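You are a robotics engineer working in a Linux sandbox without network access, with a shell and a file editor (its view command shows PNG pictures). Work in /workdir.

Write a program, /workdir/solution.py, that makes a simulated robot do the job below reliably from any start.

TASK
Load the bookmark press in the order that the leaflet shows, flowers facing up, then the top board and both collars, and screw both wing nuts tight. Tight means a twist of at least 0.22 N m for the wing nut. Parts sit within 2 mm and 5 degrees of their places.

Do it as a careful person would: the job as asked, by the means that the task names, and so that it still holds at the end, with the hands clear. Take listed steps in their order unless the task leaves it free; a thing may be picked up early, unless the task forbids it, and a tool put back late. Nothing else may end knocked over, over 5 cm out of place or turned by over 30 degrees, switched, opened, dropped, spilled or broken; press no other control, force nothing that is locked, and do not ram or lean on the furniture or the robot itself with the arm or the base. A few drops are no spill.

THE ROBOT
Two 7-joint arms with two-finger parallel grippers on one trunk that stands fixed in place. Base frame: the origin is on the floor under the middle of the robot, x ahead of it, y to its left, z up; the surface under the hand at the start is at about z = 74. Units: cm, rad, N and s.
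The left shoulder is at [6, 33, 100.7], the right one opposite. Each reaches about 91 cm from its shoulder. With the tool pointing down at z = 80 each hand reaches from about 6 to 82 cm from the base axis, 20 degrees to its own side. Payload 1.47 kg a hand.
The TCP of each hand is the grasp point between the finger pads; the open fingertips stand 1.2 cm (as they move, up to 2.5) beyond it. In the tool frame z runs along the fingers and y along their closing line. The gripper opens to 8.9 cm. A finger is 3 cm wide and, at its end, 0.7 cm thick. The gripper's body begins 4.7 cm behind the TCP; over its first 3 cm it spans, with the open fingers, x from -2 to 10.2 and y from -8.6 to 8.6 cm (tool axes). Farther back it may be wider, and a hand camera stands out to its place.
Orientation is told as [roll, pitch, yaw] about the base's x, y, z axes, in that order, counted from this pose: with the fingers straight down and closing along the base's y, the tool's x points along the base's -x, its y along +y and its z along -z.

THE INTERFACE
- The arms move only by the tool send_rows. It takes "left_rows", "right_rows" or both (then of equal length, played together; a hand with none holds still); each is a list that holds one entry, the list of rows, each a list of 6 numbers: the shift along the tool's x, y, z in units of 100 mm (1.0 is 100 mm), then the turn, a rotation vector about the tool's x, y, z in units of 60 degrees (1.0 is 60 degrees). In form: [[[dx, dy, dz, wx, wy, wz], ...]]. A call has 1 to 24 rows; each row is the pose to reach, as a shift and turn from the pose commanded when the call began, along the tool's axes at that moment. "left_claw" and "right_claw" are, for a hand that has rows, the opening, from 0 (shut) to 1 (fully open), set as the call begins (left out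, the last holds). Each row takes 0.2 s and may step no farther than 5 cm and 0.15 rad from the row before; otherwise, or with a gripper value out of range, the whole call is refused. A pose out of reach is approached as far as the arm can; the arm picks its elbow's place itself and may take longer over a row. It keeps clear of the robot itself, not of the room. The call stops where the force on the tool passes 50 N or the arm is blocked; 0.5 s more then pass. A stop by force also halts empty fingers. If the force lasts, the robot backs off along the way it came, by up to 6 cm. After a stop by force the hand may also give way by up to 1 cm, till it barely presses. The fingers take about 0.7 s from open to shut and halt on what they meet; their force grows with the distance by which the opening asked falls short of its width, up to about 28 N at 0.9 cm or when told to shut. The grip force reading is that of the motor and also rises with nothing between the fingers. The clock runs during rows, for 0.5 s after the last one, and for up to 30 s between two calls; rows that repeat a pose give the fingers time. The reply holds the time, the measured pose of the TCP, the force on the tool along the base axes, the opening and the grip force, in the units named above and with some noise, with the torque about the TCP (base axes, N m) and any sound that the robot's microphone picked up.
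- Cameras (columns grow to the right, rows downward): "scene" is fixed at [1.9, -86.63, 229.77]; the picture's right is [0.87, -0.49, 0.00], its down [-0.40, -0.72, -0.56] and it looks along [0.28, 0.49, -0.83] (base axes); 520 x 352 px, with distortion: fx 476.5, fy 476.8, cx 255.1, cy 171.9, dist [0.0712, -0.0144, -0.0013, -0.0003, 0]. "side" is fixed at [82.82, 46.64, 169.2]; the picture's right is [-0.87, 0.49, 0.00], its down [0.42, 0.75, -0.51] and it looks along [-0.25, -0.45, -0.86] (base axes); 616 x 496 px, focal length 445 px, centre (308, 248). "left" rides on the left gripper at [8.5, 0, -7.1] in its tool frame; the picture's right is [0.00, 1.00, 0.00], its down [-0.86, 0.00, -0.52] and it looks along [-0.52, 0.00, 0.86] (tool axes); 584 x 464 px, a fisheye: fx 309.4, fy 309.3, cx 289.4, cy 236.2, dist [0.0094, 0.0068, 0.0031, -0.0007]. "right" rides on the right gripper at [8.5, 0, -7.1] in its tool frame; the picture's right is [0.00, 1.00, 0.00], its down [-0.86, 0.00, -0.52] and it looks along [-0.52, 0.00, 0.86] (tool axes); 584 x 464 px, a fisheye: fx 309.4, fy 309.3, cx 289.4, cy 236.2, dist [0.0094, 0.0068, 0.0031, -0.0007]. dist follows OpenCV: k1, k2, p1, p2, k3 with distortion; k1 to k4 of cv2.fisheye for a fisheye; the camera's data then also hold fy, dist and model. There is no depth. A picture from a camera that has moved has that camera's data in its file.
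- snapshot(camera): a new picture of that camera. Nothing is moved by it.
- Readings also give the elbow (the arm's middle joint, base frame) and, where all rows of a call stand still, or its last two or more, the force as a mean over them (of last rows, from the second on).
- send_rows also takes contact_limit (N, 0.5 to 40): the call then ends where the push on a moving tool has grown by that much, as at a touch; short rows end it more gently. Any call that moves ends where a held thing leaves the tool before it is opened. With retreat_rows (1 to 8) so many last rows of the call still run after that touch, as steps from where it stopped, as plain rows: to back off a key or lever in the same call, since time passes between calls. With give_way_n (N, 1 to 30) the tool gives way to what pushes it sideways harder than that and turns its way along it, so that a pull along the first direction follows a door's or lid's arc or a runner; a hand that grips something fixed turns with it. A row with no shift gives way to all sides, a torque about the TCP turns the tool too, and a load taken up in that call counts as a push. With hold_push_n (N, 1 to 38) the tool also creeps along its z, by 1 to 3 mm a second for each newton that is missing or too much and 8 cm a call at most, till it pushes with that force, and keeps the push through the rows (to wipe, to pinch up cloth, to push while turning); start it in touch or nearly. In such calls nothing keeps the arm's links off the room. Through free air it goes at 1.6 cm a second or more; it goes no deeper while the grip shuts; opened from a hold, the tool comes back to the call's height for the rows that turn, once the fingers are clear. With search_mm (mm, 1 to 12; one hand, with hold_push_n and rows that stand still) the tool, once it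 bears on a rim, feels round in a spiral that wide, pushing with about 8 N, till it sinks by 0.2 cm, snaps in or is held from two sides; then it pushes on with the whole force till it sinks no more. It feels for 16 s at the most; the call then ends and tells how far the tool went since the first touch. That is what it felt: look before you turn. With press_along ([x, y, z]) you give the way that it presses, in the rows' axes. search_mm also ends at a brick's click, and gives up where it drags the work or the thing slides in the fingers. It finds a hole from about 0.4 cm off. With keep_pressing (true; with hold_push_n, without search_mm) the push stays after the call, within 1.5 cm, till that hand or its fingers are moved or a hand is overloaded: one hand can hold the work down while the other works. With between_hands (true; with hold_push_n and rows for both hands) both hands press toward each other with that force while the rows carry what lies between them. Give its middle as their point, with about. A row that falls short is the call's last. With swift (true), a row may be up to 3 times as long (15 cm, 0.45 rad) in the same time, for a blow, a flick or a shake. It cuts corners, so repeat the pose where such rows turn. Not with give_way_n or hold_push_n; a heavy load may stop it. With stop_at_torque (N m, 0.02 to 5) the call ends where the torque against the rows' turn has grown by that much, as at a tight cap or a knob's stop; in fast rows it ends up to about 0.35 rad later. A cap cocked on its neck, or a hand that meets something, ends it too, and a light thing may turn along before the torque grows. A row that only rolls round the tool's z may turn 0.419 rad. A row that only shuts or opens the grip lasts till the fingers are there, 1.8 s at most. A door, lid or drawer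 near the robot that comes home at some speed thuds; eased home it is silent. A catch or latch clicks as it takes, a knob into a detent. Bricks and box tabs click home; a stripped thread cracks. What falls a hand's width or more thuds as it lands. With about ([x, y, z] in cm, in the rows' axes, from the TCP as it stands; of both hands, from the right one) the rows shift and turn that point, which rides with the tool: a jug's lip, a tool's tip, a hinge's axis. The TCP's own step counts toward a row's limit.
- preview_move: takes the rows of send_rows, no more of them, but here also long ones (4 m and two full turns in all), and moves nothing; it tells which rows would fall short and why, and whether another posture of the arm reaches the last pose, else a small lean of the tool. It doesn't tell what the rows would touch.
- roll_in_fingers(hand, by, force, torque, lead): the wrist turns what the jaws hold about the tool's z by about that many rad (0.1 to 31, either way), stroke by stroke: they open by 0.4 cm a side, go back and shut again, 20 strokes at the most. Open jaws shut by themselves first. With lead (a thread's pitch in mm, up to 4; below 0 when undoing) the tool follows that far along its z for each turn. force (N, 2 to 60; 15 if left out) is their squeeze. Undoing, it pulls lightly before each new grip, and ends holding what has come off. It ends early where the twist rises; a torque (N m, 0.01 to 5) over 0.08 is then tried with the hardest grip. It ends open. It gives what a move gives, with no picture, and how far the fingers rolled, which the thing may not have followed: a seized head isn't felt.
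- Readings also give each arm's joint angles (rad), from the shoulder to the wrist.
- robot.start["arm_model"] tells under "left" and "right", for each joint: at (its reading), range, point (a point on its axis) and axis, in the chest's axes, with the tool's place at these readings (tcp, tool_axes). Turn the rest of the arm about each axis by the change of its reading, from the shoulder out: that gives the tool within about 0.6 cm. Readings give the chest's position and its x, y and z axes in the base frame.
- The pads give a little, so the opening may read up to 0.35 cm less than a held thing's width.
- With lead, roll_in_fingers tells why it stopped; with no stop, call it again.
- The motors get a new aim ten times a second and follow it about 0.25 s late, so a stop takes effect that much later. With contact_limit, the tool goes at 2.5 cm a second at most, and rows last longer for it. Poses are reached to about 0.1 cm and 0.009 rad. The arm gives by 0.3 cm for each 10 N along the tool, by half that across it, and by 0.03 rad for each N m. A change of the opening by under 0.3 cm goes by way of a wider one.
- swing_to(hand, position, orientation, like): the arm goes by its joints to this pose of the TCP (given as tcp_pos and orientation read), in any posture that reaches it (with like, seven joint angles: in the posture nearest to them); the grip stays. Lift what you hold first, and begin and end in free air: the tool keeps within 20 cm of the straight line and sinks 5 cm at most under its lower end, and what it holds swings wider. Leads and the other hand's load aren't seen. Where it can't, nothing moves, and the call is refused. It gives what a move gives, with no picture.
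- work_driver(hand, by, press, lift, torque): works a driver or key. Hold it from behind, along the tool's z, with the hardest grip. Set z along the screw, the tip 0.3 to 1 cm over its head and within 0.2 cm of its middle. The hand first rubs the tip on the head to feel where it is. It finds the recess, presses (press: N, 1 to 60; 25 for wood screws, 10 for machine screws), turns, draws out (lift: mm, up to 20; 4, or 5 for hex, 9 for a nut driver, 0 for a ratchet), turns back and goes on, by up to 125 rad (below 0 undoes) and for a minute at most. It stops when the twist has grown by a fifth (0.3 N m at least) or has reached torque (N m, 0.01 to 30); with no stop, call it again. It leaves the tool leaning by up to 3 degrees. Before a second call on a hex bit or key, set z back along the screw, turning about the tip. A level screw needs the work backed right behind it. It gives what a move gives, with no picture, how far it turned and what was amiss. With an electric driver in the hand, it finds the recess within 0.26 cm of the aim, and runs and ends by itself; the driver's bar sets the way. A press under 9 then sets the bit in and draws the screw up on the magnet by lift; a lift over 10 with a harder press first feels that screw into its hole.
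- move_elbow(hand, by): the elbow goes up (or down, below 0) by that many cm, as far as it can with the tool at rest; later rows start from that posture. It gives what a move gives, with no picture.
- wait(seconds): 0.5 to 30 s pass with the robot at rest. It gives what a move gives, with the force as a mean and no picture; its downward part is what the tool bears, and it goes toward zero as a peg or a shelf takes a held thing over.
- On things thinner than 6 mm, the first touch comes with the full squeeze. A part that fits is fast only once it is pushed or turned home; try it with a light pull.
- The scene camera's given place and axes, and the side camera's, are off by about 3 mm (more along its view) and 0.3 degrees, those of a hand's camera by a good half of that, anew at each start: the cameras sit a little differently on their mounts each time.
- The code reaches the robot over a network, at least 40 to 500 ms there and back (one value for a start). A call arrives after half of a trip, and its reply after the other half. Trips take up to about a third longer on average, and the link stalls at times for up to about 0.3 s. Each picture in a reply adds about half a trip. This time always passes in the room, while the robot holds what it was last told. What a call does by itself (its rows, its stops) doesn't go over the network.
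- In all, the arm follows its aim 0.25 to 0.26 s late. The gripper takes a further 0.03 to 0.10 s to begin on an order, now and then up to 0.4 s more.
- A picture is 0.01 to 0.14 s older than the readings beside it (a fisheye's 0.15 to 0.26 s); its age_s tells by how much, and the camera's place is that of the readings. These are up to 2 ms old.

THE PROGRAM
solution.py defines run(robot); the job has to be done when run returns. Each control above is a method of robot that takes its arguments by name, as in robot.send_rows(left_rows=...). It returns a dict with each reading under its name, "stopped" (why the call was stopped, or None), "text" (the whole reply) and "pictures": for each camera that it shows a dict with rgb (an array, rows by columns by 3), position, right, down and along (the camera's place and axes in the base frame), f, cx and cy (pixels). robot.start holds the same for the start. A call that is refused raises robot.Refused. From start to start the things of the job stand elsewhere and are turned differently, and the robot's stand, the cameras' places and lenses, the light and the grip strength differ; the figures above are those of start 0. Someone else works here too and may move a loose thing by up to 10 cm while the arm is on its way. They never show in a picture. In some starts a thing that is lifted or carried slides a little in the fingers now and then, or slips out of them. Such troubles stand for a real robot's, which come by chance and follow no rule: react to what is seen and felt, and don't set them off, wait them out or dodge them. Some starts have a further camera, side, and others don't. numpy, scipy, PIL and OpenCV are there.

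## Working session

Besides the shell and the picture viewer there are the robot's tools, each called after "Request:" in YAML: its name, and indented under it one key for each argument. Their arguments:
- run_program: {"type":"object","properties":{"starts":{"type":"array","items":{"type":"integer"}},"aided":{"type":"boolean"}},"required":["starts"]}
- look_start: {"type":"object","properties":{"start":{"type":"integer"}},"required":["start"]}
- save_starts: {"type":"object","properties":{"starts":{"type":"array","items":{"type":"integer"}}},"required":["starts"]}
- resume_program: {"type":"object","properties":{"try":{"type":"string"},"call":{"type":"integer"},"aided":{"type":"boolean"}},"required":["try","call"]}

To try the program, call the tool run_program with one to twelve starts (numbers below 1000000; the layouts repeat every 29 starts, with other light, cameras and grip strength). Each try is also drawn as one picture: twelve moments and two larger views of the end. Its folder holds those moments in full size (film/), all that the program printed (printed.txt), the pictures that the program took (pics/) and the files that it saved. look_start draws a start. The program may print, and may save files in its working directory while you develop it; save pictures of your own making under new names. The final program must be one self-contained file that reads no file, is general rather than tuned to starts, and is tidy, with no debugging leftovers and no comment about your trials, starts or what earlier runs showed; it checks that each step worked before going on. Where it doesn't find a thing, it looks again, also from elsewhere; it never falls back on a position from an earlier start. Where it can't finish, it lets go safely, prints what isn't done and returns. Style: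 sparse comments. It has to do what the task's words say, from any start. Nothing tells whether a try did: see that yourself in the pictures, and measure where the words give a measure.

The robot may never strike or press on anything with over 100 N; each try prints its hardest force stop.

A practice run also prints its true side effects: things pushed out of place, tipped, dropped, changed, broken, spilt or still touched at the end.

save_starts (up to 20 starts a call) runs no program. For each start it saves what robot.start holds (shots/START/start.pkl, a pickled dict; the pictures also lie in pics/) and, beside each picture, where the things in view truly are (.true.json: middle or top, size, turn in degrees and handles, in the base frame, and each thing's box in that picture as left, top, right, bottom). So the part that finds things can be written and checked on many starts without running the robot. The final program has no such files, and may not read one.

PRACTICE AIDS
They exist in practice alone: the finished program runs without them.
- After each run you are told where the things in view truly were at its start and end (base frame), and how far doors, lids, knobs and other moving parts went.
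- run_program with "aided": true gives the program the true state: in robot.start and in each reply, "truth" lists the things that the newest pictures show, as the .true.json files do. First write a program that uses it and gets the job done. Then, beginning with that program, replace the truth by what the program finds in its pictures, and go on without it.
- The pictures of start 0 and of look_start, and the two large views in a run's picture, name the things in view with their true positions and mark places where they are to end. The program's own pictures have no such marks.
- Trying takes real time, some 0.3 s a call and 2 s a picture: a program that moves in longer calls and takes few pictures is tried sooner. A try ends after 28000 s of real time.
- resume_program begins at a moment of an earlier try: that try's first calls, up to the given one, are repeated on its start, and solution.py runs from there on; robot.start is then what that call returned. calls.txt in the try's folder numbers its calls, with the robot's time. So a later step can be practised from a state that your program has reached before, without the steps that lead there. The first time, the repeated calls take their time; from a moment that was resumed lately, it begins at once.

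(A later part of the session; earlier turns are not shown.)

Request:
run_program:
  starts: [181,133,117,171,173,127,118,120,124,126,130,132]

```text
start 181: the program ran to its end; ended at 1291 s after 670 calls; force stops 0; side effects: none; picture: runs/017_start181/film.png
truly, at the start (base frame, cm): press base middle [57.7, 8.8, 77.6], turned 155.0 degrees; felt pad middle [69.5, 36.2, 75.4], turned -96.0 degrees; pink blotter middle [58.6, -18.6, 75.3], turned -113.0 degrees; corrugated card middle [53.2, 37.9, 75.4], turned -96.0 degrees; white blotter middle [61.3, 37.0, 75.3], turned -96.0 degrees; corrugated card middle [66.2, -21.8, 75.4], turned -113.0 degrees; blue blotter middle [51.0, -15.5, 75.3], turned -113.0 degrees; felt pad middle [73.8, -24.9, 75.4], turned -113.0 degrees; top board middle [83.4, 25.9, 75.3], turned 92.0 degrees; brass collar middle [60.1, 21.8, 74.5], turned 66.0 degrees; brass collar middle [81.0, 3.3, 74.5], turned -56.0 degrees; wing nut middle [53.0, 21.6, 75.0], turned 148.0 degrees; wing nut middle [74.7, 13.5, 75.0], turned -11.0 degrees; layer rest middle [65.4, 36.6, 74.6], turned -96.0 degrees; layer rest middle [62.4, -20.2, 74.6], turned -113.0 degrees
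truly, at the end (base frame, cm): press base middle [58.1, 6.2, 77.6], turned 142.0 degrees; felt pad middle [58.2, 6.0, 78.0], turned 142.0 degrees; pink blotter middle [58.2, 6.2, 76.2], turned 142.0 degrees; corrugated card middle [58.1, 6.1, 77.3], turned 142.0 degrees; white blotter middle [58.1, 6.2, 76.9], turned 142.0 degrees; corrugated card middle [58.2, 6.1, 76.6], turned 141.0 degrees; blue blotter middle [58.1, 6.1, 77.6], turned 142.0 degrees; felt pad middle [58.1, 6.1, 75.8], turned 141.0 degrees; top board middle [58.2, 6.0, 78.9], turned -39.0 degrees; brass collar middle [51.3, 11.6, 80.0], turned 39.0 degrees; brass collar middle [65.1, 0.7, 80.0], turned -104.0 degrees; wing nut middle [51.2, 11.6, 81.5], turned 158.0 degrees; wing nut middle [65.1, 0.7, 81.5], turned -22.0 degrees

start 133: the program ran to its end; ended at 1041 s after 503 calls; force stops 0; side effects: none; picture: runs/017_start133/film.png
truly, at the start (base frame, cm): press base middle [65.8, 6.8, 77.6], turned -43.0 degrees; felt pad middle [57.8, 30.4, 75.4], turned -100.0 degrees; pink blotter middle [57.3, -21.0, 75.3], turned -92.0 degrees; corrugated card middle [41.7, 33.3, 75.4], turned -100.0 degrees; white blotter middle [49.8, 31.8, 75.3], turned -100.0 degrees; corrugated card middle [65.5, -21.2, 75.4], turned -92.0 degrees; blue blotter middle [49.1, -20.7, 75.3], turned -92.0 degrees; felt pad middle [73.7, -21.4, 75.4], turned -92.0 degrees; top board middle [65.9, 28.9, 75.8], turned -100.0 degrees; brass collar middle [34.9, 3.0, 74.5], turned 172.0 degrees; brass collar middle [64.6, -6.2, 74.5], turned -148.0 degrees; wing nut middle [39.8, 14.9, 75.0], turned -168.0 degrees; wing nut middle [50.1, 10.1, 75.0], turned 26.0 degrees; layer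 rest middle [61.4, -21.1, 74.6], turned -92.0 degrees; layer rest middle [53.8, 31.1, 74.6], turned -100.0 degrees
truly, at the end (base frame, cm): press base middle [61.8, 7.7, 77.6], turned -47.0 degrees; felt pad middle [61.7, 7.7, 78.0], turned 133.0 degrees; pink blotter middle [61.8, 7.7, 76.2], turned 134.0 degrees; corrugated card middle [61.7, 7.8, 77.3], turned 133.0 degrees; white blotter middle [61.7, 7.8, 76.9], turned 133.0 degrees; corrugated card middle [61.7, 7.8, 76.6], turned 133.0 degrees; blue blotter middle [61.8, 7.7, 77.6], turned -47.0 degrees; felt pad middle [61.8, 7.7, 75.8], turned 133.0 degrees; top board middle [61.7, 7.8, 78.9], turned 133.0 degrees; brass collar middle [67.8, 1.3, 80.0], turned -175.0 degrees; brass collar middle [55.8, 14.2, 80.0], turned -140.0 degrees; wing nut middle [67.8, 1.3, 81.5], turned 161.0 degrees; wing nut middle [55.8, 14.1, 81.5], turned 162.0 degrees; layer rest middle [53.8, 31.1, 74.6], turned -100.0 degrees

start 117: the program ran to its end; ended at 1072 s after 502 calls; force stops 0; side effects: none; picture: runs/017_start117/film.png
truly, at the start (base frame, cm): press base middle [62.5, 11.7, 77.6], turned 9.0 degrees; felt pad middle [58.8, 36.0, 75.4], turned -82.0 degrees; pink blotter middle [51.0, -22.0, 75.3], turned -91.0 degrees; corrugated card middle [42.6, 33.7, 75.4], turned -82.0 degrees; white blotter middle [50.7, 34.9, 75.3], turned -82.0 degrees; corrugated card middle [59.2, -22.1, 75.4], turned -91.0 degrees; blue blotter middle [42.8, -21.9, 75.3], turned -91.0 degrees; felt pad middle [67.4, -22.2, 75.4], turned -91.0 degrees; top board middle [70.3, 43.9, 75.8], turned 61.0 degrees; brass collar middle [39.8, -5.0, 74.5], turned -176.0 degrees; brass collar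 middle [43.6, 7.7, 74.5], turned -95.0 degrees; wing nut middle [39.3, 4.2, 75.0], turned 97.0 degrees; wing nut middle [63.2, -0.8, 75.0], turned -119.0 degrees; layer rest middle [54.8, 35.4, 74.6], turned -82.0 degrees; layer rest middle [55.1, -22.0, 74.6], turned -91.0 degrees
truly, at the end (base frame, cm): press base middle [63.4, 10.9, 77.6], turned 6.0 degrees; felt pad middle [63.5, 10.8, 78.0], turned 6.0 degrees; pink blotter middle [63.6, 10.9, 76.2], turned -174.0 degrees; corrugated card middle [63.5, 10.8, 76.6], turned 6.0 degrees; white blotter middle [63.5, 10.8, 76.9], turned 5.0 degrees; corrugated card middle [63.6, 10.9, 77.3], turned -175.0 degrees; blue blotter middle [63.5, 10.9, 77.6], turned -174.0 degrees; felt pad middle [63.5, 10.8, 75.8], turned -175.0 degrees; top board middle [63.6, 10.8, 78.9], turned 5.0 degrees; brass collar middle [54.7, 10.0, 80.0], turned -160.0 degrees; brass collar middle [72.2, 11.7, 80.0], turned -58.0 degrees; wing nut middle [72.2, 11.8, 81.5], turned -176.0 degrees; wing nut middle [54.7, 10.1, 81.5], turned -6.0 degrees; layer rest middle [54.8, 35.4, 74.6], turned -82.0 degrees

start 171: the program ran to its end; ended at 1004 s after 531 calls; force stops 0; side effects: none; picture: runs/017_start171/film.png
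truly, at the start (base frame, cm): press base middle [54.4, 18.6, 77.6], turned 179.0 degrees; felt pad middle [69.2, 38.6, 75.4], turned -98.0 degrees; pink blotter middle [51.5, -4.2, 75.3], turned -105.0 degrees; corrugated card middle [52.9, 40.9, 75.4], turned -98.0 degrees; white blotter middle [61.0, 39.8, 75.3], turned -98.0 degrees; corrugated card middle [59.4, -6.4, 75.4], turned -105.0 degrees; blue blotter middle [43.6, -2.0, 75.3], turned -105.0 degrees; felt pad middle [67.3, -8.6, 75.4], turned -105.0 degrees; top board middle [86.2, 32.0, 74.6], turned 46.0 degrees; brass collar middle [74.3, 21.0, 74.5], turned 47.0 degrees; brass collar middle [61.5, 25.5, 74.5], turned -139.0 degrees; wing nut middle [80.2, 3.8, 75.0], turned 150.0 degrees; wing nut middle [63.7, 12.5, 75.0], turned -167.0 degrees; layer rest middle [55.4, -5.3, 74.6], turned -105.0 degrees; layer rest middle [65.1, 39.2, 74.6], turned -98.0 degrees
truly, at the end (base frame, cm): press base middle [53.9, 17.4, 77.6], turned 177.0 degrees; felt pad middle [53.8, 17.3, 78.0], turned 177.0 degrees; pink blotter middle [53.9, 17.3, 76.2], turned 177.0 degrees; corrugated card middle [53.9, 17.2, 77.3], turned 177.0 degrees; white blotter middle [54.0, 17.3, 76.9], turned 177.0 degrees; corrugated card middle [54.0, 17.3, 76.6], turned 177.0 degrees; blue blotter middle [54.0, 17.2, 77.6], turned -3.0 degrees; felt pad middle [53.9, 17.4, 75.8], turned 177.0 degrees; top board middle [54.0, 17.3, 78.9], turned -3.0 degrees; brass collar middle [62.6, 16.9, 80.0], turned 48.0 degrees; brass collar middle [45.2, 17.8, 80.0], turned 151.0 degrees; wing nut middle [45.1, 17.8, 81.5], turned 165.0 degrees; wing nut middle [62.7, 16.9, 81.5], turned 156.0 degrees

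start 173: the program ran to its end; ended at 1283 s after 586 calls; force stops 0; side effects: none; picture: runs/017_start173/film.png
truly, at the start (base frame, cm): press base middle [61.3, 3.3, 77.6], turned -71.0 degrees; felt pad middle [63.9, 32.4, 75.4], turned -76.0 degrees; pink blotter middle [58.1, -29.9, 75.3], turned -87.0 degrees; corrugated card middle [48.0, 28.4, 75.4], turned -76.0 degrees; white blotter middle [55.9, 30.4, 75.3], turned -76.0 degrees; corrugated card middle [66.3, -29.5, 75.4], turned -87.0 degrees; blue blotter middle [49.9, -30.3, 75.3], turned -87.0 degrees; felt pad middle [74.5, -29.1, 75.4], turned -87.0 degrees; top board middle [83.1, 36.6, 74.6], turned 112.0 degrees; brass collar middle [42.8, 2.5, 74.5], turned 173.0 degrees; brass collar middle [50.2, -6.2, 74.5], turned -80.0 degrees; wing nut middle [78.1, -14.7, 75.0], turned 126.0 degrees; wing nut middle [47.9, -0.4, 75.0], turned -118.0 degrees; layer rest middle [62.2, -29.7, 74.6], turned -87.0 degrees; layer rest middle [59.9, 31.4, 74.6], turned -76.0 degrees
truly, at the end (base frame, cm): press base middle [62.2, 1.9, 77.6], turned -69.0 degrees; felt pad middle [62.1, 1.8, 78.0], turned -69.0 degrees; pink blotter middle [62.2, 1.8, 76.2], turned -69.0 degrees; corrugated card middle [62.2, 1.9, 77.3], turned -69.0 degrees; white blotter middle [62.2, 1.9, 76.9], turned -69.0 degrees; corrugated card middle [62.2, 1.8, 76.6], turned -69.0 degrees; blue blotter middle [62.2, 1.9, 77.6], turned -69.0 degrees; felt pad middle [62.2, 2.0, 75.8], turned -68.0 degrees; top board middle [62.2, 1.9, 78.9], turned 111.0 degrees; brass collar middle [58.9, 10.1, 80.0], turned -163.0 degrees; brass collar middle [65.4, -6.2, 80.0], turned -66.0 degrees;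 wing nut middle [65.4, -6.3, 81.5], turned -155.0 degrees; wing nut middle [59.0, 10.1, 81.5], turned -16.0 degrees

start 127: the program ran to its end; ended at 1041 s after 530 calls; force stops 0; side effects: none; picture: runs/017_start127/film.png
truly, at the start (base frame, cm): press base middle [48.3, -18.9, 77.6], turned -8.0 degrees; felt pad middle [72.2, 21.9, 75.4], turned -89.0 degrees; pink blotter middle [58.5, -39.5, 75.3], turned -75.0 degrees; corrugated card middle [55.8, 21.6, 75.4], turned -89.0 degrees; white blotter middle [64.0, 21.7, 75.3], turned -89.0 degrees; corrugated card middle [66.4, -37.4, 75.4], turned -75.0 degrees; blue blotter middle [50.6, -41.5, 75.3], turned -75.0 degrees; felt pad middle [74.4, -35.3, 75.4], turned -75.0 degrees; top board middle [82.1, 30.2, 75.6], turned -94.0 degrees; brass collar middle [53.1, 7.8, 74.5], turned -74.0 degrees; brass collar middle [64.0, -12.8, 74.5], turned 33.0 degrees; wing nut middle [62.6, -7.5, 75.0], turned 121.0 degrees; wing nut middle [75.1, -5.8, 75.0], turned -163.0 degrees; layer rest middle [62.5, -38.4, 74.6], turned -75.0 degrees
truly, at the end (base frame, cm): press base middle [48.7, -19.0, 77.6], turned -12.0 degrees; felt pad middle [48.8, -18.9, 78.0], turned -12.0 degrees; pink blotter middle [48.7, -19.1, 76.2], turned -12.0 degrees; corrugated card middle [48.7, -18.9, 77.3], turned -12.0 degrees; white blotter middle [48.7, -19.0, 76.9], turned -12.0 degrees; corrugated card middle [48.7, -18.9, 76.6], turned -12.0 degrees; blue blotter middle [48.7, -19.0, 77.6], turned -12.0 degrees; felt pad middle [48.8, -19.0, 75.8], turned -12.0 degrees; top board middle [48.6, -19.0, 78.9], turned -12.0 degrees; brass collar middle [40.1, -17.3, 80.0], turned -105.0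 degrees; brass collar middle [57.3, -20.7, 80.0], turned 31.0 degrees; wing nut middle [40.1, -17.2, 81.5], turned -153.0 degrees; wing nut middle [57.3, -20.8, 81.5], turned -163.0 degrees

start 118: the program ran to its end; ended at 1416 s after 643 calls; force stops 0; side effects: none; picture: runs/017_start118/film.png
truly, at the start (base frame, cm): press base middle [64.1, -2.7, 77.6], turned -107.0 degrees; felt pad middle [64.8, 24.2, 75.4], turned -87.0 degrees; pink blotter middle [59.8, -31.7, 75.3], turned -82.0 degrees; corrugated card middle [48.5, 23.4, 75.4], turned -87.0 degrees; white blotter middle [56.6, 23.8, 75.3], turned -87.0 degrees; corrugated card middle [67.9, -30.5, 75.4], turned -82.0 degrees; blue blotter middle [51.7, -32.8, 75.3], turned -82.0 degrees; felt pad middle [76.0, -29.4, 75.4], turned -82.0 degrees; top board middle [73.0, 24.7, 75.8], turned -87.0 degrees; brass collar middle [48.8, 7.0, 74.5], turned 128.0 degrees; brass collar middle [48.2, -12.3, 74.5], turned -104.0 degrees; wing nut middle [79.9, -8.2, 75.0], turned 11.0 degrees; wing nut middle [46.5, -1.9, 75.0], turned 33.0 degrees; layer rest middle [63.9, -31.1, 74.6], turned -82.0 degrees; layer rest middle [60.7, 24.0, 74.6], turned -87.0 degrees
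truly, at the end (base frame, cm): press base middle [63.7, -3.2, 77.6], turned -109.0 degrees; felt pad middle [63.7, -3.2, 78.0], turned -109.0 degrees; pink blotter middle [63.6, -3.3, 76.2], turned 71.0 degrees; corrugated card middle [63.7, -3.1, 77.3], turned -109.0 degrees; white blotter middle [63.6, -3.1, 76.9], turned -109.0 degrees; corrugated card middle [63.7, -3.2, 76.6], turned -109.0 degrees; blue blotter middle [63.6, -3.3, 77.6], turned 71.0 degrees; felt pad middle [63.6, -3.3, 75.8], turned 71.0 degrees; top board middle [63.6, -3.1, 78.9], turned -109.0 degrees; brass collar middle [66.5, 5.0, 80.0], turned 132.0 degrees; brass collar middle [60.8, -11.6, 80.0], turned -124.0 degrees; wing nut middle [66.5, 5.1, 81.5], turned -17.0 degrees; wing nut middle [60.9, -11.6, 81.5], turned 23.0 degrees

start 120: the program ran to its end; ended at 1162 s after 566 calls; force stops 0; side effects: none; picture: runs/017_start120/film.png
truly, at the start (base frame, cm): press base middle [45.7, 11.3, 77.6], turned 179.0 degrees; felt pad middle [59.4, 37.1, 75.4], turned -90.0 degrees; pink blotter middle [46.3, -20.9, 75.3], turned -104.0 degrees; corrugated card middle [43.0, 37.0, 75.4], turned -90.0 degrees; white blotter middle [51.2, 37.1, 75.3], turned -90.0 degrees; corrugated card middle [54.3, -22.9, 75.4], turned -104.0 degrees; blue blotter middle [38.4, -18.9, 75.3], turned -104.0 degrees; felt pad middle [62.3, -24.9, 75.4], turned -104.0 degrees; top board middle [67.6, 37.1, 75.8], turned -90.0 degrees; brass collar middle [77.8, 27.6, 74.5], turned 76.0 degrees; brass collar middle [62.3, 2.7, 74.5], turned 87.0 degrees; wing nut middle [75.6, 8.6, 75.0], turned -165.0 degrees; wing nut middle [71.5, 2.9, 75.0], turned 103.0 degrees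; layer rest middle [50.3, -21.9, 74.6], turned -104.0 degrees; layer rest middle [55.3, 37.1, 74.6], turned -90.0 degrees
truly, at the end (base frame, cm): press base middle [44.9, 10.5, 77.6], turned 179.0 degrees; felt pad middle [44.9, 10.4, 78.0], turned 179.0 degrees; pink blotter middle [44.9, 10.4, 76.2], turned -1.0 degrees; corrugated card middle [45.1, 10.3, 77.3], turned 179.0 degrees; white blotter middle [44.9, 10.5, 76.9], turned 179.0 degrees; corrugated card middle [45.0, 10.5, 76.6], turned 179.0 degrees; blue blotter middle [45.0, 10.4, 77.6], turned 179.0 degrees; felt pad middle [44.9, 10.5, 75.8], turned 179.0 degrees; top board middle [45.0, 10.3, 78.9], turned 179.0 degrees; brass collar middle [53.8, 10.3, 80.0], turned 21.0 degrees; brass collar middle [36.1, 10.6, 80.0], turned 140.0 degrees; wing nut middle [47.7, 3.3, 75.0], turned -150.0 degrees; wing nut middle [36.1, 10.6, 81.5], turned 160.0 degrees; layer rest middle [55.3, 37.1, 74.6], turned -90.0 degrees; layer rest middle [50.3, -21.9, 74.6], turned -104.0 degrees
Not done: nut (the nut could not be gripped)

start 124: the program ran to its end; ended at 921 s after 356 calls; force stops 0; side effects: none; picture: runs/017_start124/film.png
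truly, at the start (base frame, cm): press base middle [35.6, -5.5, 77.6], turned 178.0 degrees; felt pad middle [63.9, 21.7, 75.4], turned -95.0 degrees; pink blotter middle [50.4, -37.3, 75.3], turned -86.0 degrees; corrugated card middle [47.5, 23.0, 75.4], turned -95.0 degrees; white blotter middle [55.7, 22.3, 75.3], turned -95.0 degrees; corrugated card middle [58.6, -36.8, 75.4], turned -86.0 degrees; blue blotter middle [42.3, -37.8, 75.3], turned -86.0 degrees; felt pad middle [66.8, -36.3, 75.4], turned -86.0 degrees; top board middle [72.1, 21.0, 75.8], turned -95.0 degrees; brass collar middle [60.5, -9.3, 74.5], turned -161.0 degrees; brass collar middle [50.1, -14.5, 74.5], turned -33.0 degrees; wing nut middle [68.4, -1.3, 75.0], turned 23.0 degrees; wing nut middle [54.9, -1.3, 75.0], turned 141.0 degrees; layer rest middle [54.5, -37.0, 74.6], turned -86.0 degrees; layer rest middle [59.8, 22.0, 74.6], turned -95.0 degrees
truly, at the end (base frame, cm): press base middle [35.6, -5.5, 77.6], turned 178.0 degrees; felt pad middle [42.7, 1.3, 75.1], turned -23.0 degrees; pink blotter middle [35.6, -5.5, 76.2], turned -2.0 degrees; corrugated card middle [35.6, -5.5, 77.3], turned 178.0 degrees; white blotter middle [35.6, -5.6, 76.9], turned -2.0 degrees; corrugated card middle [35.7, -5.6, 76.6], turned -2.0 degrees; blue blotter middle [35.5, -5.4, 77.6], turned -2.0 degrees; felt pad middle [35.5, -5.4, 75.8], turned -2.0 degrees; top board middle [72.1, 21.0, 75.8], turned -95.0 degrees; brass collar middle [60.5, -9.3, 74.5], turned -161.0 degrees; brass collar middle [50.1, -14.5, 74.5], turned -33.0 degrees; wing nut middle [68.4, -1.3, 75.0], turned 23.0 degrees; wing nut middle [54.9, -1.3, 75.0], turned 141.0 degrees; layer rest middle [54.5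, -37.0, 74.6], turned -86.0 degrees
Not done: felt, board, collar, collar, nut, nut (the felt would not go on)

start 126: the program ran to its end; ended at 642 s after 257 calls; force stops 0; side effects: none; picture: runs/017_start126/film.png
truly, at the start (base frame, cm): press base middle [55.2, 10.4, 77.6], turned -173.0 degrees; felt pad middle [60.4, 33.4, 75.4], turned -90.0 degrees; pink blotter middle [50.7, -24.0, 75.3], turned -85.0 degrees; corrugated card middle [44.0, 33.4, 75.4], turned -90.0 degrees; white blotter middle [52.2, 33.4, 75.3], turned -90.0 degrees; corrugated card middle [58.8, -23.3, 75.4], turned -85.0 degrees; blue blotter middle [42.5, -24.8, 75.3], turned -85.0 degrees; felt pad middle [67.0, -22.5, 75.4], turned -85.0 degrees; top board middle [79.7, 39.4, 74.6], turned 133.0 degrees; brass collar middle [43.7, -5.6, 74.5], turned 5.0 degrees; brass collar middle [34.8, 6.1, 74.5], turned 121.0 degrees; wing nut middle [52.4, 18.7, 75.0], turned -4.0 degrees; wing nut middle [59.4, -7.3, 75.0], turned 176.0 degrees; layer rest middle [54.8, -23.6, 74.6], turned -85.0 degrees; layer rest middle [56.3, 33.4, 74.6], turned -90.0 degrees
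truly, at the end (base frame, cm): press base middle [55.2, 10.3, 77.6], turned -173.0 degrees; felt pad middle [55.7, 14.0, 76.3], turned -173.0 degrees; pink blotter middle [55.3, 10.3, 76.2], turned -172.0 degrees; corrugated card middle [55.1, 10.2, 76.6], turned -173.0 degrees; white blotter middle [55.2, 10.3, 76.9], turned -173.0 degrees; corrugated card middle [55.3, 10.3, 77.3], turned -173.0 degrees; blue blotter middle [55.3, 10.2, 77.6], turned -173.0 degrees; felt pad middle [55.1, 10.3, 75.8], turned -173.0 degrees; top board middle [79.7, 39.4, 74.6], turned 133.0 degrees; brass collar middle [43.7, -5.6, 74.5], turned 5.0 degrees; brass collar middle [34.8, 6.1, 74.5], turned 121.0 degrees; wing nut middle [52.4, 18.7, 75.0], turned -4.0 degrees; wing nut middle [59.3, -7.3, 75.0], turned 176.0 degrees; layer rest middle [56.3, 33.4, 74.6], turned -90.0 degrees; layer rest middle [54.8, -23.6, 74.6], turned -85.0 degrees
Not done: felt, board, collar, collar, nut, nut (the felt lies where no grip gets it)

start 130: the program ran to its end; ended at 833 s after 375 calls; force stops 0; side effects: bp collar1 is still touched; picture: runs/017_start130/film.png
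truly, at the start (base frame, cm): press base middle [46.8, -13.2, 77.6], turned 9.0 degrees; felt pad middle [65.0, 22.9, 75.4], turned -86.0 degrees; pink blotter middle [55.6, -30.4, 75.3], turned -93.0 degrees; corrugated card middle [48.7, 21.7, 75.4], turned -86.0 degrees; white blotter middle [56.8, 22.3, 75.3], turned -86.0 degrees; corrugated card middle [63.8, -30.9, 75.4], turned -93.0 degrees; blue blotter middle [47.4, -30.0, 75.3], turned -93.0 degrees; felt pad middle [72.0, -31.3, 75.4], turned -93.0 degrees; top board middle [86.5, 26.4, 74.9], turned 177.0 degrees; brass collar middle [57.3, 8.8, 74.5], turned 47.0 degrees; brass collar middle [58.8, -5.6, 74.5], turned -87.0 degrees; wing nut middle [70.3, 0.9, 75.0], turned 31.0 degrees; wing nut middle [41.9, 0.7, 75.0], turned 69.0 degrees; layer rest middle [59.7, -30.7, 74.6], turned -93.0 degrees; layer rest middle [60.9, 22.6, 74.6], turned -86.0 degrees
truly, at the end (base frame, cm): press base middle [46.8, -13.2, 77.6], turned 9.0 degrees; felt pad middle [46.8, -13.3, 78.0], turned 9.0 degrees; pink blotter middle [46.7, -13.1, 76.2], turned -171.0 degrees; corrugated card middle [46.8, -13.3, 77.2], turned 9.0 degrees; white blotter middle [46.7, -13.3, 76.9], turned 9.0 degrees; corrugated card middle [46.7, -13.2, 76.6], turned -171.0 degrees; blue blotter middle [46.7, -13.3, 77.6], turned -171.0 degrees; felt pad middle [46.9, -13.2, 75.8], turned -171.0 degrees; top board middle [46.8, -13.2, 78.8], turned -171.0 degrees; brass collar middle [38.1, -14.6, 79.9], turned 32.0 degrees; brass collar middle [16.8, -11.8, 74.3], turned 0.0 degrees; wing nut middle [70.3, 0.9, 75.0], turned 31.0 degrees; wing nut middle [41.9, 0.7, 75.0], turned 69.0 degrees
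Not done: collar, nut, nut (no collar is to be seen)

start 132: the program ran to its end; ended at 943 s after 195 calls; force stops 0; side effects: none; picture: runs/017_start132/film.png
truly, at the start (base frame, cm): press base middle [43.9, 1.4, 77.6], turned -24.0 degrees; felt pad middle [59.5, 22.5, 75.4], turned -102.0 degrees; pink blotter middle [54.6, -26.6, 75.3], turned -82.0 degrees; corrugated card middle [43.5, 25.9, 75.4], turned -102.0 degrees; white blotter middle [51.5, 24.2, 75.3], turned -102.0 degrees; corrugated card middle [62.7, -25.5, 75.4], turned -82.0 degrees; blue blotter middle [46.5, -27.7, 75.3], turned -82.0 degrees; felt pad middle [70.9, -24.4, 75.4], turned -82.0 degrees; top board middle [81.0, 32.4, 74.6], turned 138.0 degrees; brass collar middle [76.3, 14.0, 74.5], turned -36.0 degrees; brass collar middle [66.9, -5.0, 74.5], turned -143.0 degrees; wing nut middle [50.9, -9.5, 75.0], turned 56.0 degrees; wing nut middle [59.1, -0.2, 75.0], turned 173.0 degrees; layer rest middle [55.5, 23.3, 74.6], turned -102.0 degrees; layer rest middle [58.7, -26.1, 74.6], turned -82.0 degrees
truly, at the end (base frame, cm): press base middle [43.9, 1.4, 77.6], turned -24.0 degrees; felt pad middle [59.5, 22.5, 75.4], turned -103.0 degrees; pink blotter middle [54.6, -26.6, 75.3], turned -82.0 degrees; corrugated card middle [43.5, 25.9, 75.4], turned -102.0 degrees; white blotter middle [51.6, 24.2, 75.3], turned -102.0 degrees; corrugated card middle [62.7, -25.5, 75.4], turned -82.0 degrees; blue blotter middle [46.5, -27.7, 75.3], turned -82.0 degrees; felt pad middle [45.9, -1.6, 76.1], turned -34.0 degrees; top board middle [81.0, 32.4, 74.6], turned 138.0 degrees; brass collar middle [76.3, 14.0, 74.5], turned -36.0 degrees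; brass collar middle [66.9, -5.0, 74.5], turned -143.0 degrees; wing nut middle [50.9, -9.5, 75.0], turned 56.0 degrees; wing nut middle [59.1, -0.2, 75.0], turned 173.0 degrees
Not done: felt, pink, card, white, card, blue, felt, board, collar, collar, nut, nut (the felt could not be gripped)
```

```bash
cd /workdir && for s in 181 133 117 171 173 127 118 120; do echo == $s; cat runs/017_start$s/printed.txt | tail -2 | cut -c1-150; grep -E "nutfit|STROKE|base (before|after)|nut sunk|TIGHT|LOST|TEXT" runs/017_start$s/log.txt | awk '{ if ($2=="nutfit") {last=$0; if (first=="") first=$3" "$4} else if ($2=="STROKE") n++; else if ($2=="TIGHT") {t=t" "$4} else if ($2=="base" && $3=="before") {print "   strokes",n,"T",substr(t,length(t)-50); print $0; n=0;t="";first=""} else print $0 }' | cut -c1-130; done
```

```text
== 181
[118] LOST blue [53.291 -6.527 83.729]
[172] TEXT heard: thud
[173] LOST felt [51.58   2.383 88.17 ]
[196] TEXT heard: thud
[197] LOST felt [53.022 -0.602 89.163]
[247] LOST board [81.461 16.631 74.   ]
[262] TEXT left hand out of reach, approached as far as the arm can: row 1 (row 1: the arm is stretched; short by 0.0 cm and 0.07 
[268] LOST board [79.932 18.47  74.768]
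[373] nut sunk [ 0.045 -0.074 -0.302]
   strokes 10 T 010 0.070 0.090 0.150 0.170 0.190 0.290 0.340 0.380
[504] base before [57.821  7.722 73.997] 156.061
[508] base after [57.466  6.591 74.   ] 148.815
[510] LOST nut [74.743 13.442 74.   ]
[514] LOST nut [74.701 13.503 74.   ]
[530] nut sunk [ 0.031 -0.    -0.316]
   strokes 10 T 040 0.040 0.090 0.160 0.230 0.290 0.270 0.370 0.490
[663] base before [57.548  5.159 73.999] 148.815
[667] base after [58.161  5.962 74.   ] 141.257
== 133
[216] nut sunk [-0.116 -0.111 -0.306]
   strokes 10 T 060 0.100 0.150 0.210 0.240 0.220 0.260 0.380 0.440
[347] base before [61.24   7.67  73.997] 137.317
[353] base after [61.49   8.003 74.   ] 139.170
[367] nut sunk [-0.038 -0.095 -0.355]
   strokes 10 T 030 0.080 0.130 0.170 0.210 0.240 0.340 0.370 0.350
[498] base before [61.09   7.056 74.   ] 139.170
[500] base after [61.643  7.78  74.   ] 133.069
== 117
[221] nut sunk [-0.049 -0.056 -0.293]
   strokes 10 T 030 0.080 0.170 0.190 0.230 0.250 0.310 0.380 0.380
[350] base before [62.789 10.391 73.997] 8.669
[352] base after [62.964 10.284 74.   ] 8.045
[366] nut sunk [-0.091 -0.036 -0.279]
   strokes 10 T 070 0.070 0.110 0.120 0.210 0.200 0.300 0.360 0.400
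[495] base before [63.351 10.475 73.999] 8.045
[499] base after [63.577 10.799 74.   ] 5.339
== 171
[232] nut sunk [-0.07  -0.087 -0.313]
   strokes 10 T 050 0.100 0.160 0.190 0.210 0.310 0.330 0.360 0.450
[363] base before [54.189 16.848 73.997] -0.776
[365] base after [54.278 17.438 74.   ] 3.107
[393] nut sunk [-0.061 -0.05  -0.314]
   strokes 10 T 030 0.070 0.030 0.070 0.170 0.220 0.290 0.410 0.390
[524] base before [53.831 16.484 73.999] 3.107
[528] base after [54.469 17.303 74.   ] -2.997
== 173
[55] LOST pink [60.679 -3.922 83.804]
[85] LOST pink [ 59.859 -13.508  83.619]
[210] LOST board [71.836 34.42  75.202]
[286] nut sunk [ 0.017  0.072 -0.321]
   strokes 10 T 040 0.040 0.120 0.210 0.230 0.260 0.290 0.360 0.390
[417] base before [60.98   3.613 73.997] 109.297
[421] base after [61.156  3.555 74.   ] 109.302
[448] nut sunk [ 0.07  -0.204 -0.224]
   strokes 10 T 110 0.080 0.140 0.180 0.240 0.310 0.330 0.360 0.410
[581] base before [62.513  1.903 73.999] 109.302
[583] base after [62.224  1.824 74.   ] 111.243
== 127
[164] LOST board [72.223 21.909 75.202]
[233] nut sunk [-0.088  0.149 -0.298]
   strokes 10 T 070 0.110 0.150 0.200 0.220 0.280 0.360 0.330 0.430
[366] base before [ 48.68  -18.789  73.997] 171.899
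[368] base after [ 48.593 -19.261  74.   ] 167.394
[394] nut sunk [ 0.053  0.01  -0.326]
   strokes 10 T 050 0.070 0.120 0.190 0.220 0.260 0.330 0.330 0.430
[525] base before [ 48.852 -18.871  73.999] 167.394
[527] base after [ 48.7   -18.963  73.999] 168.116
== 118
[150] LOST blue [64.194 -2.592 82.23 ]
[258] LOST collar [55.745 -6.338 82.709]
[296] LOST nut [ 54.247 -13.914  82.815]
[312] nut sunk [-0.082  0.078 -0.301]
   strokes 10 T 150 0.140 0.170 0.220 0.280 0.280 0.330 0.340 0.480
[447] base before [64.032 -2.763 73.996] 72.786
[449] base after [64.151 -2.644 74.   ] 71.092
[477] LOST nut [60.262  8.738 82.645]
[509] nut sunk [ 0.141  0.191 -0.325]
   strokes 10 T 010 0.030 0.060 0.100 0.180 0.270 0.310 0.370 0.410
[638] base before [63.591 -3.188 74.   ] 71.092
[640] base after [63.618 -3.277 73.999] 71.092
== 120
Not done: nut (the nut could not be gripped)
[58] LOST pink [45.553 11.244 82.174]
[214] LOST collar [30.617 15.685 82.588]
[260] LOST collar [47.643 14.179 82.727]
[303] LOST nut [30.558 15.769 82.75 ]
[319] nut sunk [-0.079  0.053 -0.235]
   strokes 10 T 110 0.030 0.130 0.180 0.190 0.190 0.220 0.330 0.410
[450] base before [44.88  10.442 73.997] -1.025
[458] base after [44.961 10.293 74.   ] -0.965
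[483] LOST nut [47.024 13.694 82.768]
[509] LOST nut [47. 18. 74.]
```

```bash
cd /workdir && for s in 118 120 124 126 130 132; do echo == $s; grep -E "INJECT|LOST|searched|drag |restage|DONE|fetch" runs/017_start$s/log.txt | sed 's/np.float[0-9]*//g;s/array//g' | awk '/INJECT/{c=14} c>0{print; c--} /DONE/{c=0}' | cut -c1-170; done
```

```text
== 118
[146] INJECT blue [61.746 -8.683 83.7  ] base [-6.506  0.452  9.7  ]
[150] LOST blue [64.194 -2.592 82.23 ]
[160] searched blue [(([60.84 , -7.793, 77.471]), (0.007074659316703824), (0.9872685185185186))]
[160] fetch blue [60.84  -7.793 77.471] right False cost 1.300 skew 0.000 [-6.5    0.     1.885]
[167] restage [56.  3. 74.]
[174] fetch blue [56.  3. 74.] right True cost 0.760 skew 0.000 [0.    0.    2.265]
[181] fetch blue [56.005  2.949 73.991] right True cost 0.760 skew 0.000 [0.    0.    2.265]
[196] DONE blue
[254] INJECT collar [55.832 -6.332 82.719] base [-6.009  6.804  8.72 ]
[258] LOST collar [55.745 -6.338 82.709]
[261] searched collar [(([55.873, -6.33 , 74.   ]), (8.052406068123557e-06), (1.0126871))]
[261] fetch collar [55.873 -6.33  74.   ] right True cost 0.000 skew 0.000 [-0.     0.     2.672]
[284] DONE collar
[292] INJECT nut [51.247 -9.099 80.496] base [-9.956 10.367  6.499]
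[296] LOST nut [ 54.247 -13.914  82.815]
[298] searched nut [(([79.848, -8.256, 74.   ]), (1.6683438827995754e-05), (2.9598765)), (([51.306, -9.038, 74.   ]), (5.836064084136855e-06), (0.9108434))]
[298] fetch nut [51.306 -9.038 74.   ] right True cost 0.000 skew 0.000 [0.    0.    2.727]
[449] DONE nut
[473] INJECT nut [63.349  9.571 81.305] base [11.295  4.717  7.305]
[477] LOST nut [60.262  8.738 82.645]
[479] searched nut [(([63.006,  9.577, 73.999]), (1.258027831112762e-05), (0.98655266))]
[479] fetch nut [63.006  9.577 73.999] right False cost 0.000 skew 0.000 [0.    0.    2.727]
[488] restage [59. 12. 74.]
[493] fetch nut [59. 12. 74.] left True cost 0.000 skew 0.000 [-0.    -0.     2.727]
[640] DONE nut
== 120
[54] INJECT pink [46.142 -8.06  83.804] base [  0.891 -19.266   9.804]
[58] LOST pink [45.553 11.244 82.174]
[77] searched pink [(([46.204, -7.92 , 75.18 ]), (0.1096419450221328), 1.0)]
[77] fetch pink [46.204 -7.92  75.18 ] left True cost 0.000 skew 0.000 [-0.    -0.     1.885]
[97] DONE pink
[210] INJECT collar [55.944  5.055 82.528] base [10.432 -5.993  8.528]
[214] LOST collar [30.617 15.685 82.588]
[220] searched collar [(([77.848, 27.576, 74.   ]), (2.589116958094099e-06), (2.6452947)), (([54.886,  5.69 , 74.   ]), (3.482911110438653e-05), (0.93054855))]
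[220] fetch collar [54.886  5.69  74.   ] left True cost 0.000 skew 0.000 [0.    0.    2.672]
[236] DONE collar
[256] INJECT collar [59.431 20.62  79.717] base [13.654  9.632  5.718]
[260] LOST collar [47.643 14.179 82.727]
[262] searched collar [(([58.914, 20.481, 74.   ]), (2.370473144543044e-05), (1.1047542))]
[262] fetch collar [58.914 20.481 74.   ] left True cost 0.000 skew 0.000 [0.    0.    2.672]
[279] DONE collar
[299] INJECT nut [42.947 11.766 82.7  ] base [-2.66   0.465  8.703]
[303] LOST nut [30.558 15.769 82.75 ]
[305] searched nut [(([75.636,  8.536, 74.   ]), (3.264841697284819e-05), (3.2486334)), (([41.998, 12.034, 79.499]), (0.00010418295165937499), (0.7293651))]
[305] fetch nut [41.998 12.034 79.499] left True cost 0.000 skew 0.000 [-0.    -0.     2.727]
[458] DONE nut
[479] INJECT nut [57.404 12.746 82.489] base [12.4    2.663  8.489]
[483] LOST nut [47.024 13.694 82.768]
[487] searched nut [(([62.209, 12.136, 74.   ]), (3.2721694624451566e-05), (0.8663683))]
[487] fetch nut [62.209 12.136 74.   ] left True cost 0.000 skew 0.000 [-0.    -0.     2.727]
[489] fetch nut [60.969 12.658 74.001] left True cost 0.000 skew 0.000 [-0.    -0.     2.727]
[499] restage [47. 18. 74.]
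[505] fetch nut [47. 18. 74.] right True cost 0.000 skew 0.000 [0.    0.    2.727]
[509] LOST nut [47. 18. 74.]
[513] searched nut [(([47.427, 17.732, 74.   ]), (6.447848331268276e-05), (0.87443525))]
[513] fetch nut [47.427 17.732 74.   ] right True cost 0.000 skew 0.000 [0.    0.    2.727]
[517] fetch nut [48.447 17.24  74.001] right True cost 0.000 skew 0.000 [0.    0.    2.727]
[527] restage [47.  3. 74.]
[533] fetch nut [47.  3. 74.] left True cost 0.000 skew 0.000 [-0.    -0.     2.727]
[537] fetch nut [48.227  3.668 74.001] left False cost 1.400 skew 0.000 [-0.045  0.     3.088]
== 124
[172] INJECT felt [42.82   1.07  83.588] base [-7.017 -6.812  9.588]
[176] LOST felt [35.597 -5.543 82.17 ]
[187] searched felt [(([42.69 ,  0.915, 74.863]), (0.4095489202767023), (0.9783653846153846))]
[187] drag felt [42.69   0.915 74.863] 0.410 0.000 3.000 1.963 0.000 0 0.000 left [41.542  3.686 74.   ] 2.736
[197] LOST felt [41.542  3.686 74.   ]
[203] searched felt [(([42.68 ,  0.923, 74.937]), (0.41153407815628623), (0.9947916666666666))]
[203] drag felt [42.68   0.923 74.937] 0.412 0.000 3.000 1.963 0.000 0 0.000 left [41.532  3.695 74.   ] 2.735
[212] LOST felt [41.532  3.695 74.   ]
[218] searched felt [(([42.647,  0.957, 74.924]), (0.4099525449783493), (0.9925595238095238))]
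[218] drag felt [42.647  0.957 74.924] 0.410 0.000 3.000 1.963 0.000 0 0.000 left [41.499  3.729 74.   ] 2.735
[227] LOST felt [41.499  3.729 74.   ]
[233] searched felt [(([42.649,  0.984, 74.951]), (0.41286989171012217), (0.980654761904762))]
[233] drag felt [42.649  0.984 74.951] 0.413 0.000 3.000 1.963 0.000 0 0.000 left [41.501  3.755 74.   ] 2.736
[242] LOST felt [41.501  3.755 74.   ]
== 126
[39] INJECT felt [55.247 10.384 82.217] base [ 0.023 -0.014  8.221]
[43] LOST felt [55.227 10.364 82.217]
[45] fetch pink [ 50.746 -24.056  75.194] right True cost 0.000 skew 0.000 [0.    0.    1.885]
[53] INJECT pink [55.201 10.41  82.318] base [-0.011  0.078  8.318]
[57] LOST pink [55.212 10.282 82.277]
[59] fetch card [ 58.927 -23.279  75.198] right True cost 0.000 skew 0.000 [0.    0.    1.885]
[67] INJECT card [ 58.17  -15.029  83.711] base [ -0.162 -25.517   9.711]
[71] LOST card [55.27  10.283 82.281]
[88] searched card [(([43.998, 33.427, 75.203]), (0.03609727177858583), 0.921875), (([ 58.185, -13.391,  75.385]), (0.03870591053716775), 0.8153848162071845)]
[88] fetch card [43.998 33.427 75.203] left True cost 0.000 skew 0.000 [0.    0.    1.885]
[103] DONE card
[169] INJECT felt [55.811 12.357 83.613] base [0.797 1.922 9.613]
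[173] LOST felt [55.25  10.409 82.143]
[214] searched felt [(([55.174, 13.88 , 75.735]), (0.5274154504826468), 0.8492063492063492)]
[214] drag felt [55.174 13.88  75.735] 0.527 6.000 9.000 0.785 -6.500 0.350 0.500 right [67.209 18.151 74.   ] -0.320
[220] drag felt [55.265 14.122 76.27 ] 0.949 0.000 12.000 0.393 0.000 0.350 1.570 left [66.352 18.715 74.   ] 0.124
[230] LOST felt [66.352 18.715 74.   ]
[237] searched felt [(([55.081, 14.024, 75.898]), (0.9124512329091913), (0.9126984126984127))]
[237] drag felt [55.081 14.024 75.898] 0.912 6.000 9.000 0.785 -6.500 0.350 0.500 right [67.197 18.534 74.   ] -0.279
[247] LOST felt [67.197 18.534 74.   ]
[254] searched felt [(([55.954, 13.772, 75.989]), (0.9640350751196788), (0.7066798941798943))]
== 130
[54] INJECT pink [ 51.322 -21.633  83.673] base [ 3.136 -9.073  9.673]
[58] LOST pink [ 46.767 -13.174  82.203]
[68] searched pink [(([ 51.175, -21.445,  75.853]), (0.044600681610757316), (0.9697420634920636))]
[68] fetch pink [ 51.175 -21.445  75.853] right True cost 0.760 skew 0.000 [0.    0.    2.265]
[86] DONE pink
[144] INJECT blue [ 46.919 -18.287  83.737] base [-0.668 -4.993  9.737]
[148] LOST blue [ 46.803 -13.18   82.237]
[158] searched blue [(([ 46.976, -19.004,  76.078]), (0.41150752956820935), (0.970486111111111))]
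[158] fetch blue [ 46.976 -19.004  76.078] right True cost 1.360 skew 0.000 [0.046 0.    2.518]
[176] DONE blue
[236] INJECT board [57.109  0.659 83.739] base [12.378 12.076  9.739]
[240] LOST board [ 47.085 -13.337  82.249]
[251] searched board [(([56.248, -1.129, 74.605]), (0.17222936268689398), (1.0))]
[251] fetch board [56.248 -1.129 74.605] right True cost 0.000 skew 0.000 [-0.    -0.     2.435]
[269] DONE board
[277] INJECT collar [ 37.693 -15.532  82.9  ] base [-9.396 -0.875  8.9  ]
[281] LOST collar [ 31.555 -18.277  82.85 ]
[321] searched collar [(([57.372,  8.748, 74.   ]), (1.1285748360451056e-05), (0.9564558))]
[321] fetch collar [57.372  8.748 74.   ] right True cost 0.000 skew 0.000 [-0.     0.     2.672]
[337] DONE collar
== 132
[40] INJECT felt [46.363 -0.941 83.804] base [-3.237  1.154  9.812]
[44] LOST felt [43.936  1.413 82.214]
[55] searched felt [(([59.486, 22.454, 75.2  ]), (0.0016617789171060892), 6.916666666666667), (([45.811, -1.541, 75.843]), (0.12812125895789844), (0.984375))]
[55] fetch felt [59.486 22.454 75.2  ] left False cost 0.000 skew 0.000 [0.    0.    1.885]
[63] restage [59.495 22.454 75.2  ]
[70] fetch felt [59.495 22.454 75.2  ] left False cost 0.000 skew 0.000 [0.    0.    1.885]
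[77] restage [59.495 22.454 75.2  ]
[83] fetch felt [59.495 22.454 75.2  ] left False cost 0.000 skew 0.000 [0.    0.    1.885]
[90] restage [59.495 22.454 75.2  ]
[97] fetch felt [59.495 22.454 75.2  ] left False cost 0.000 skew 0.000 [0.    0.    1.885]
[104] restage [59.495 22.454 75.2  ]
[111] fetch felt [59.495 22.454 75.2  ] left False cost 0.000 skew 0.000 [0.    0.    1.885]
[118] restage [59.495 22.454 75.2  ]
[125] fetch felt [59.495 22.454 75.2  ] left False cost 0.000 skew 0.000 [0.    0.    1.885]
```

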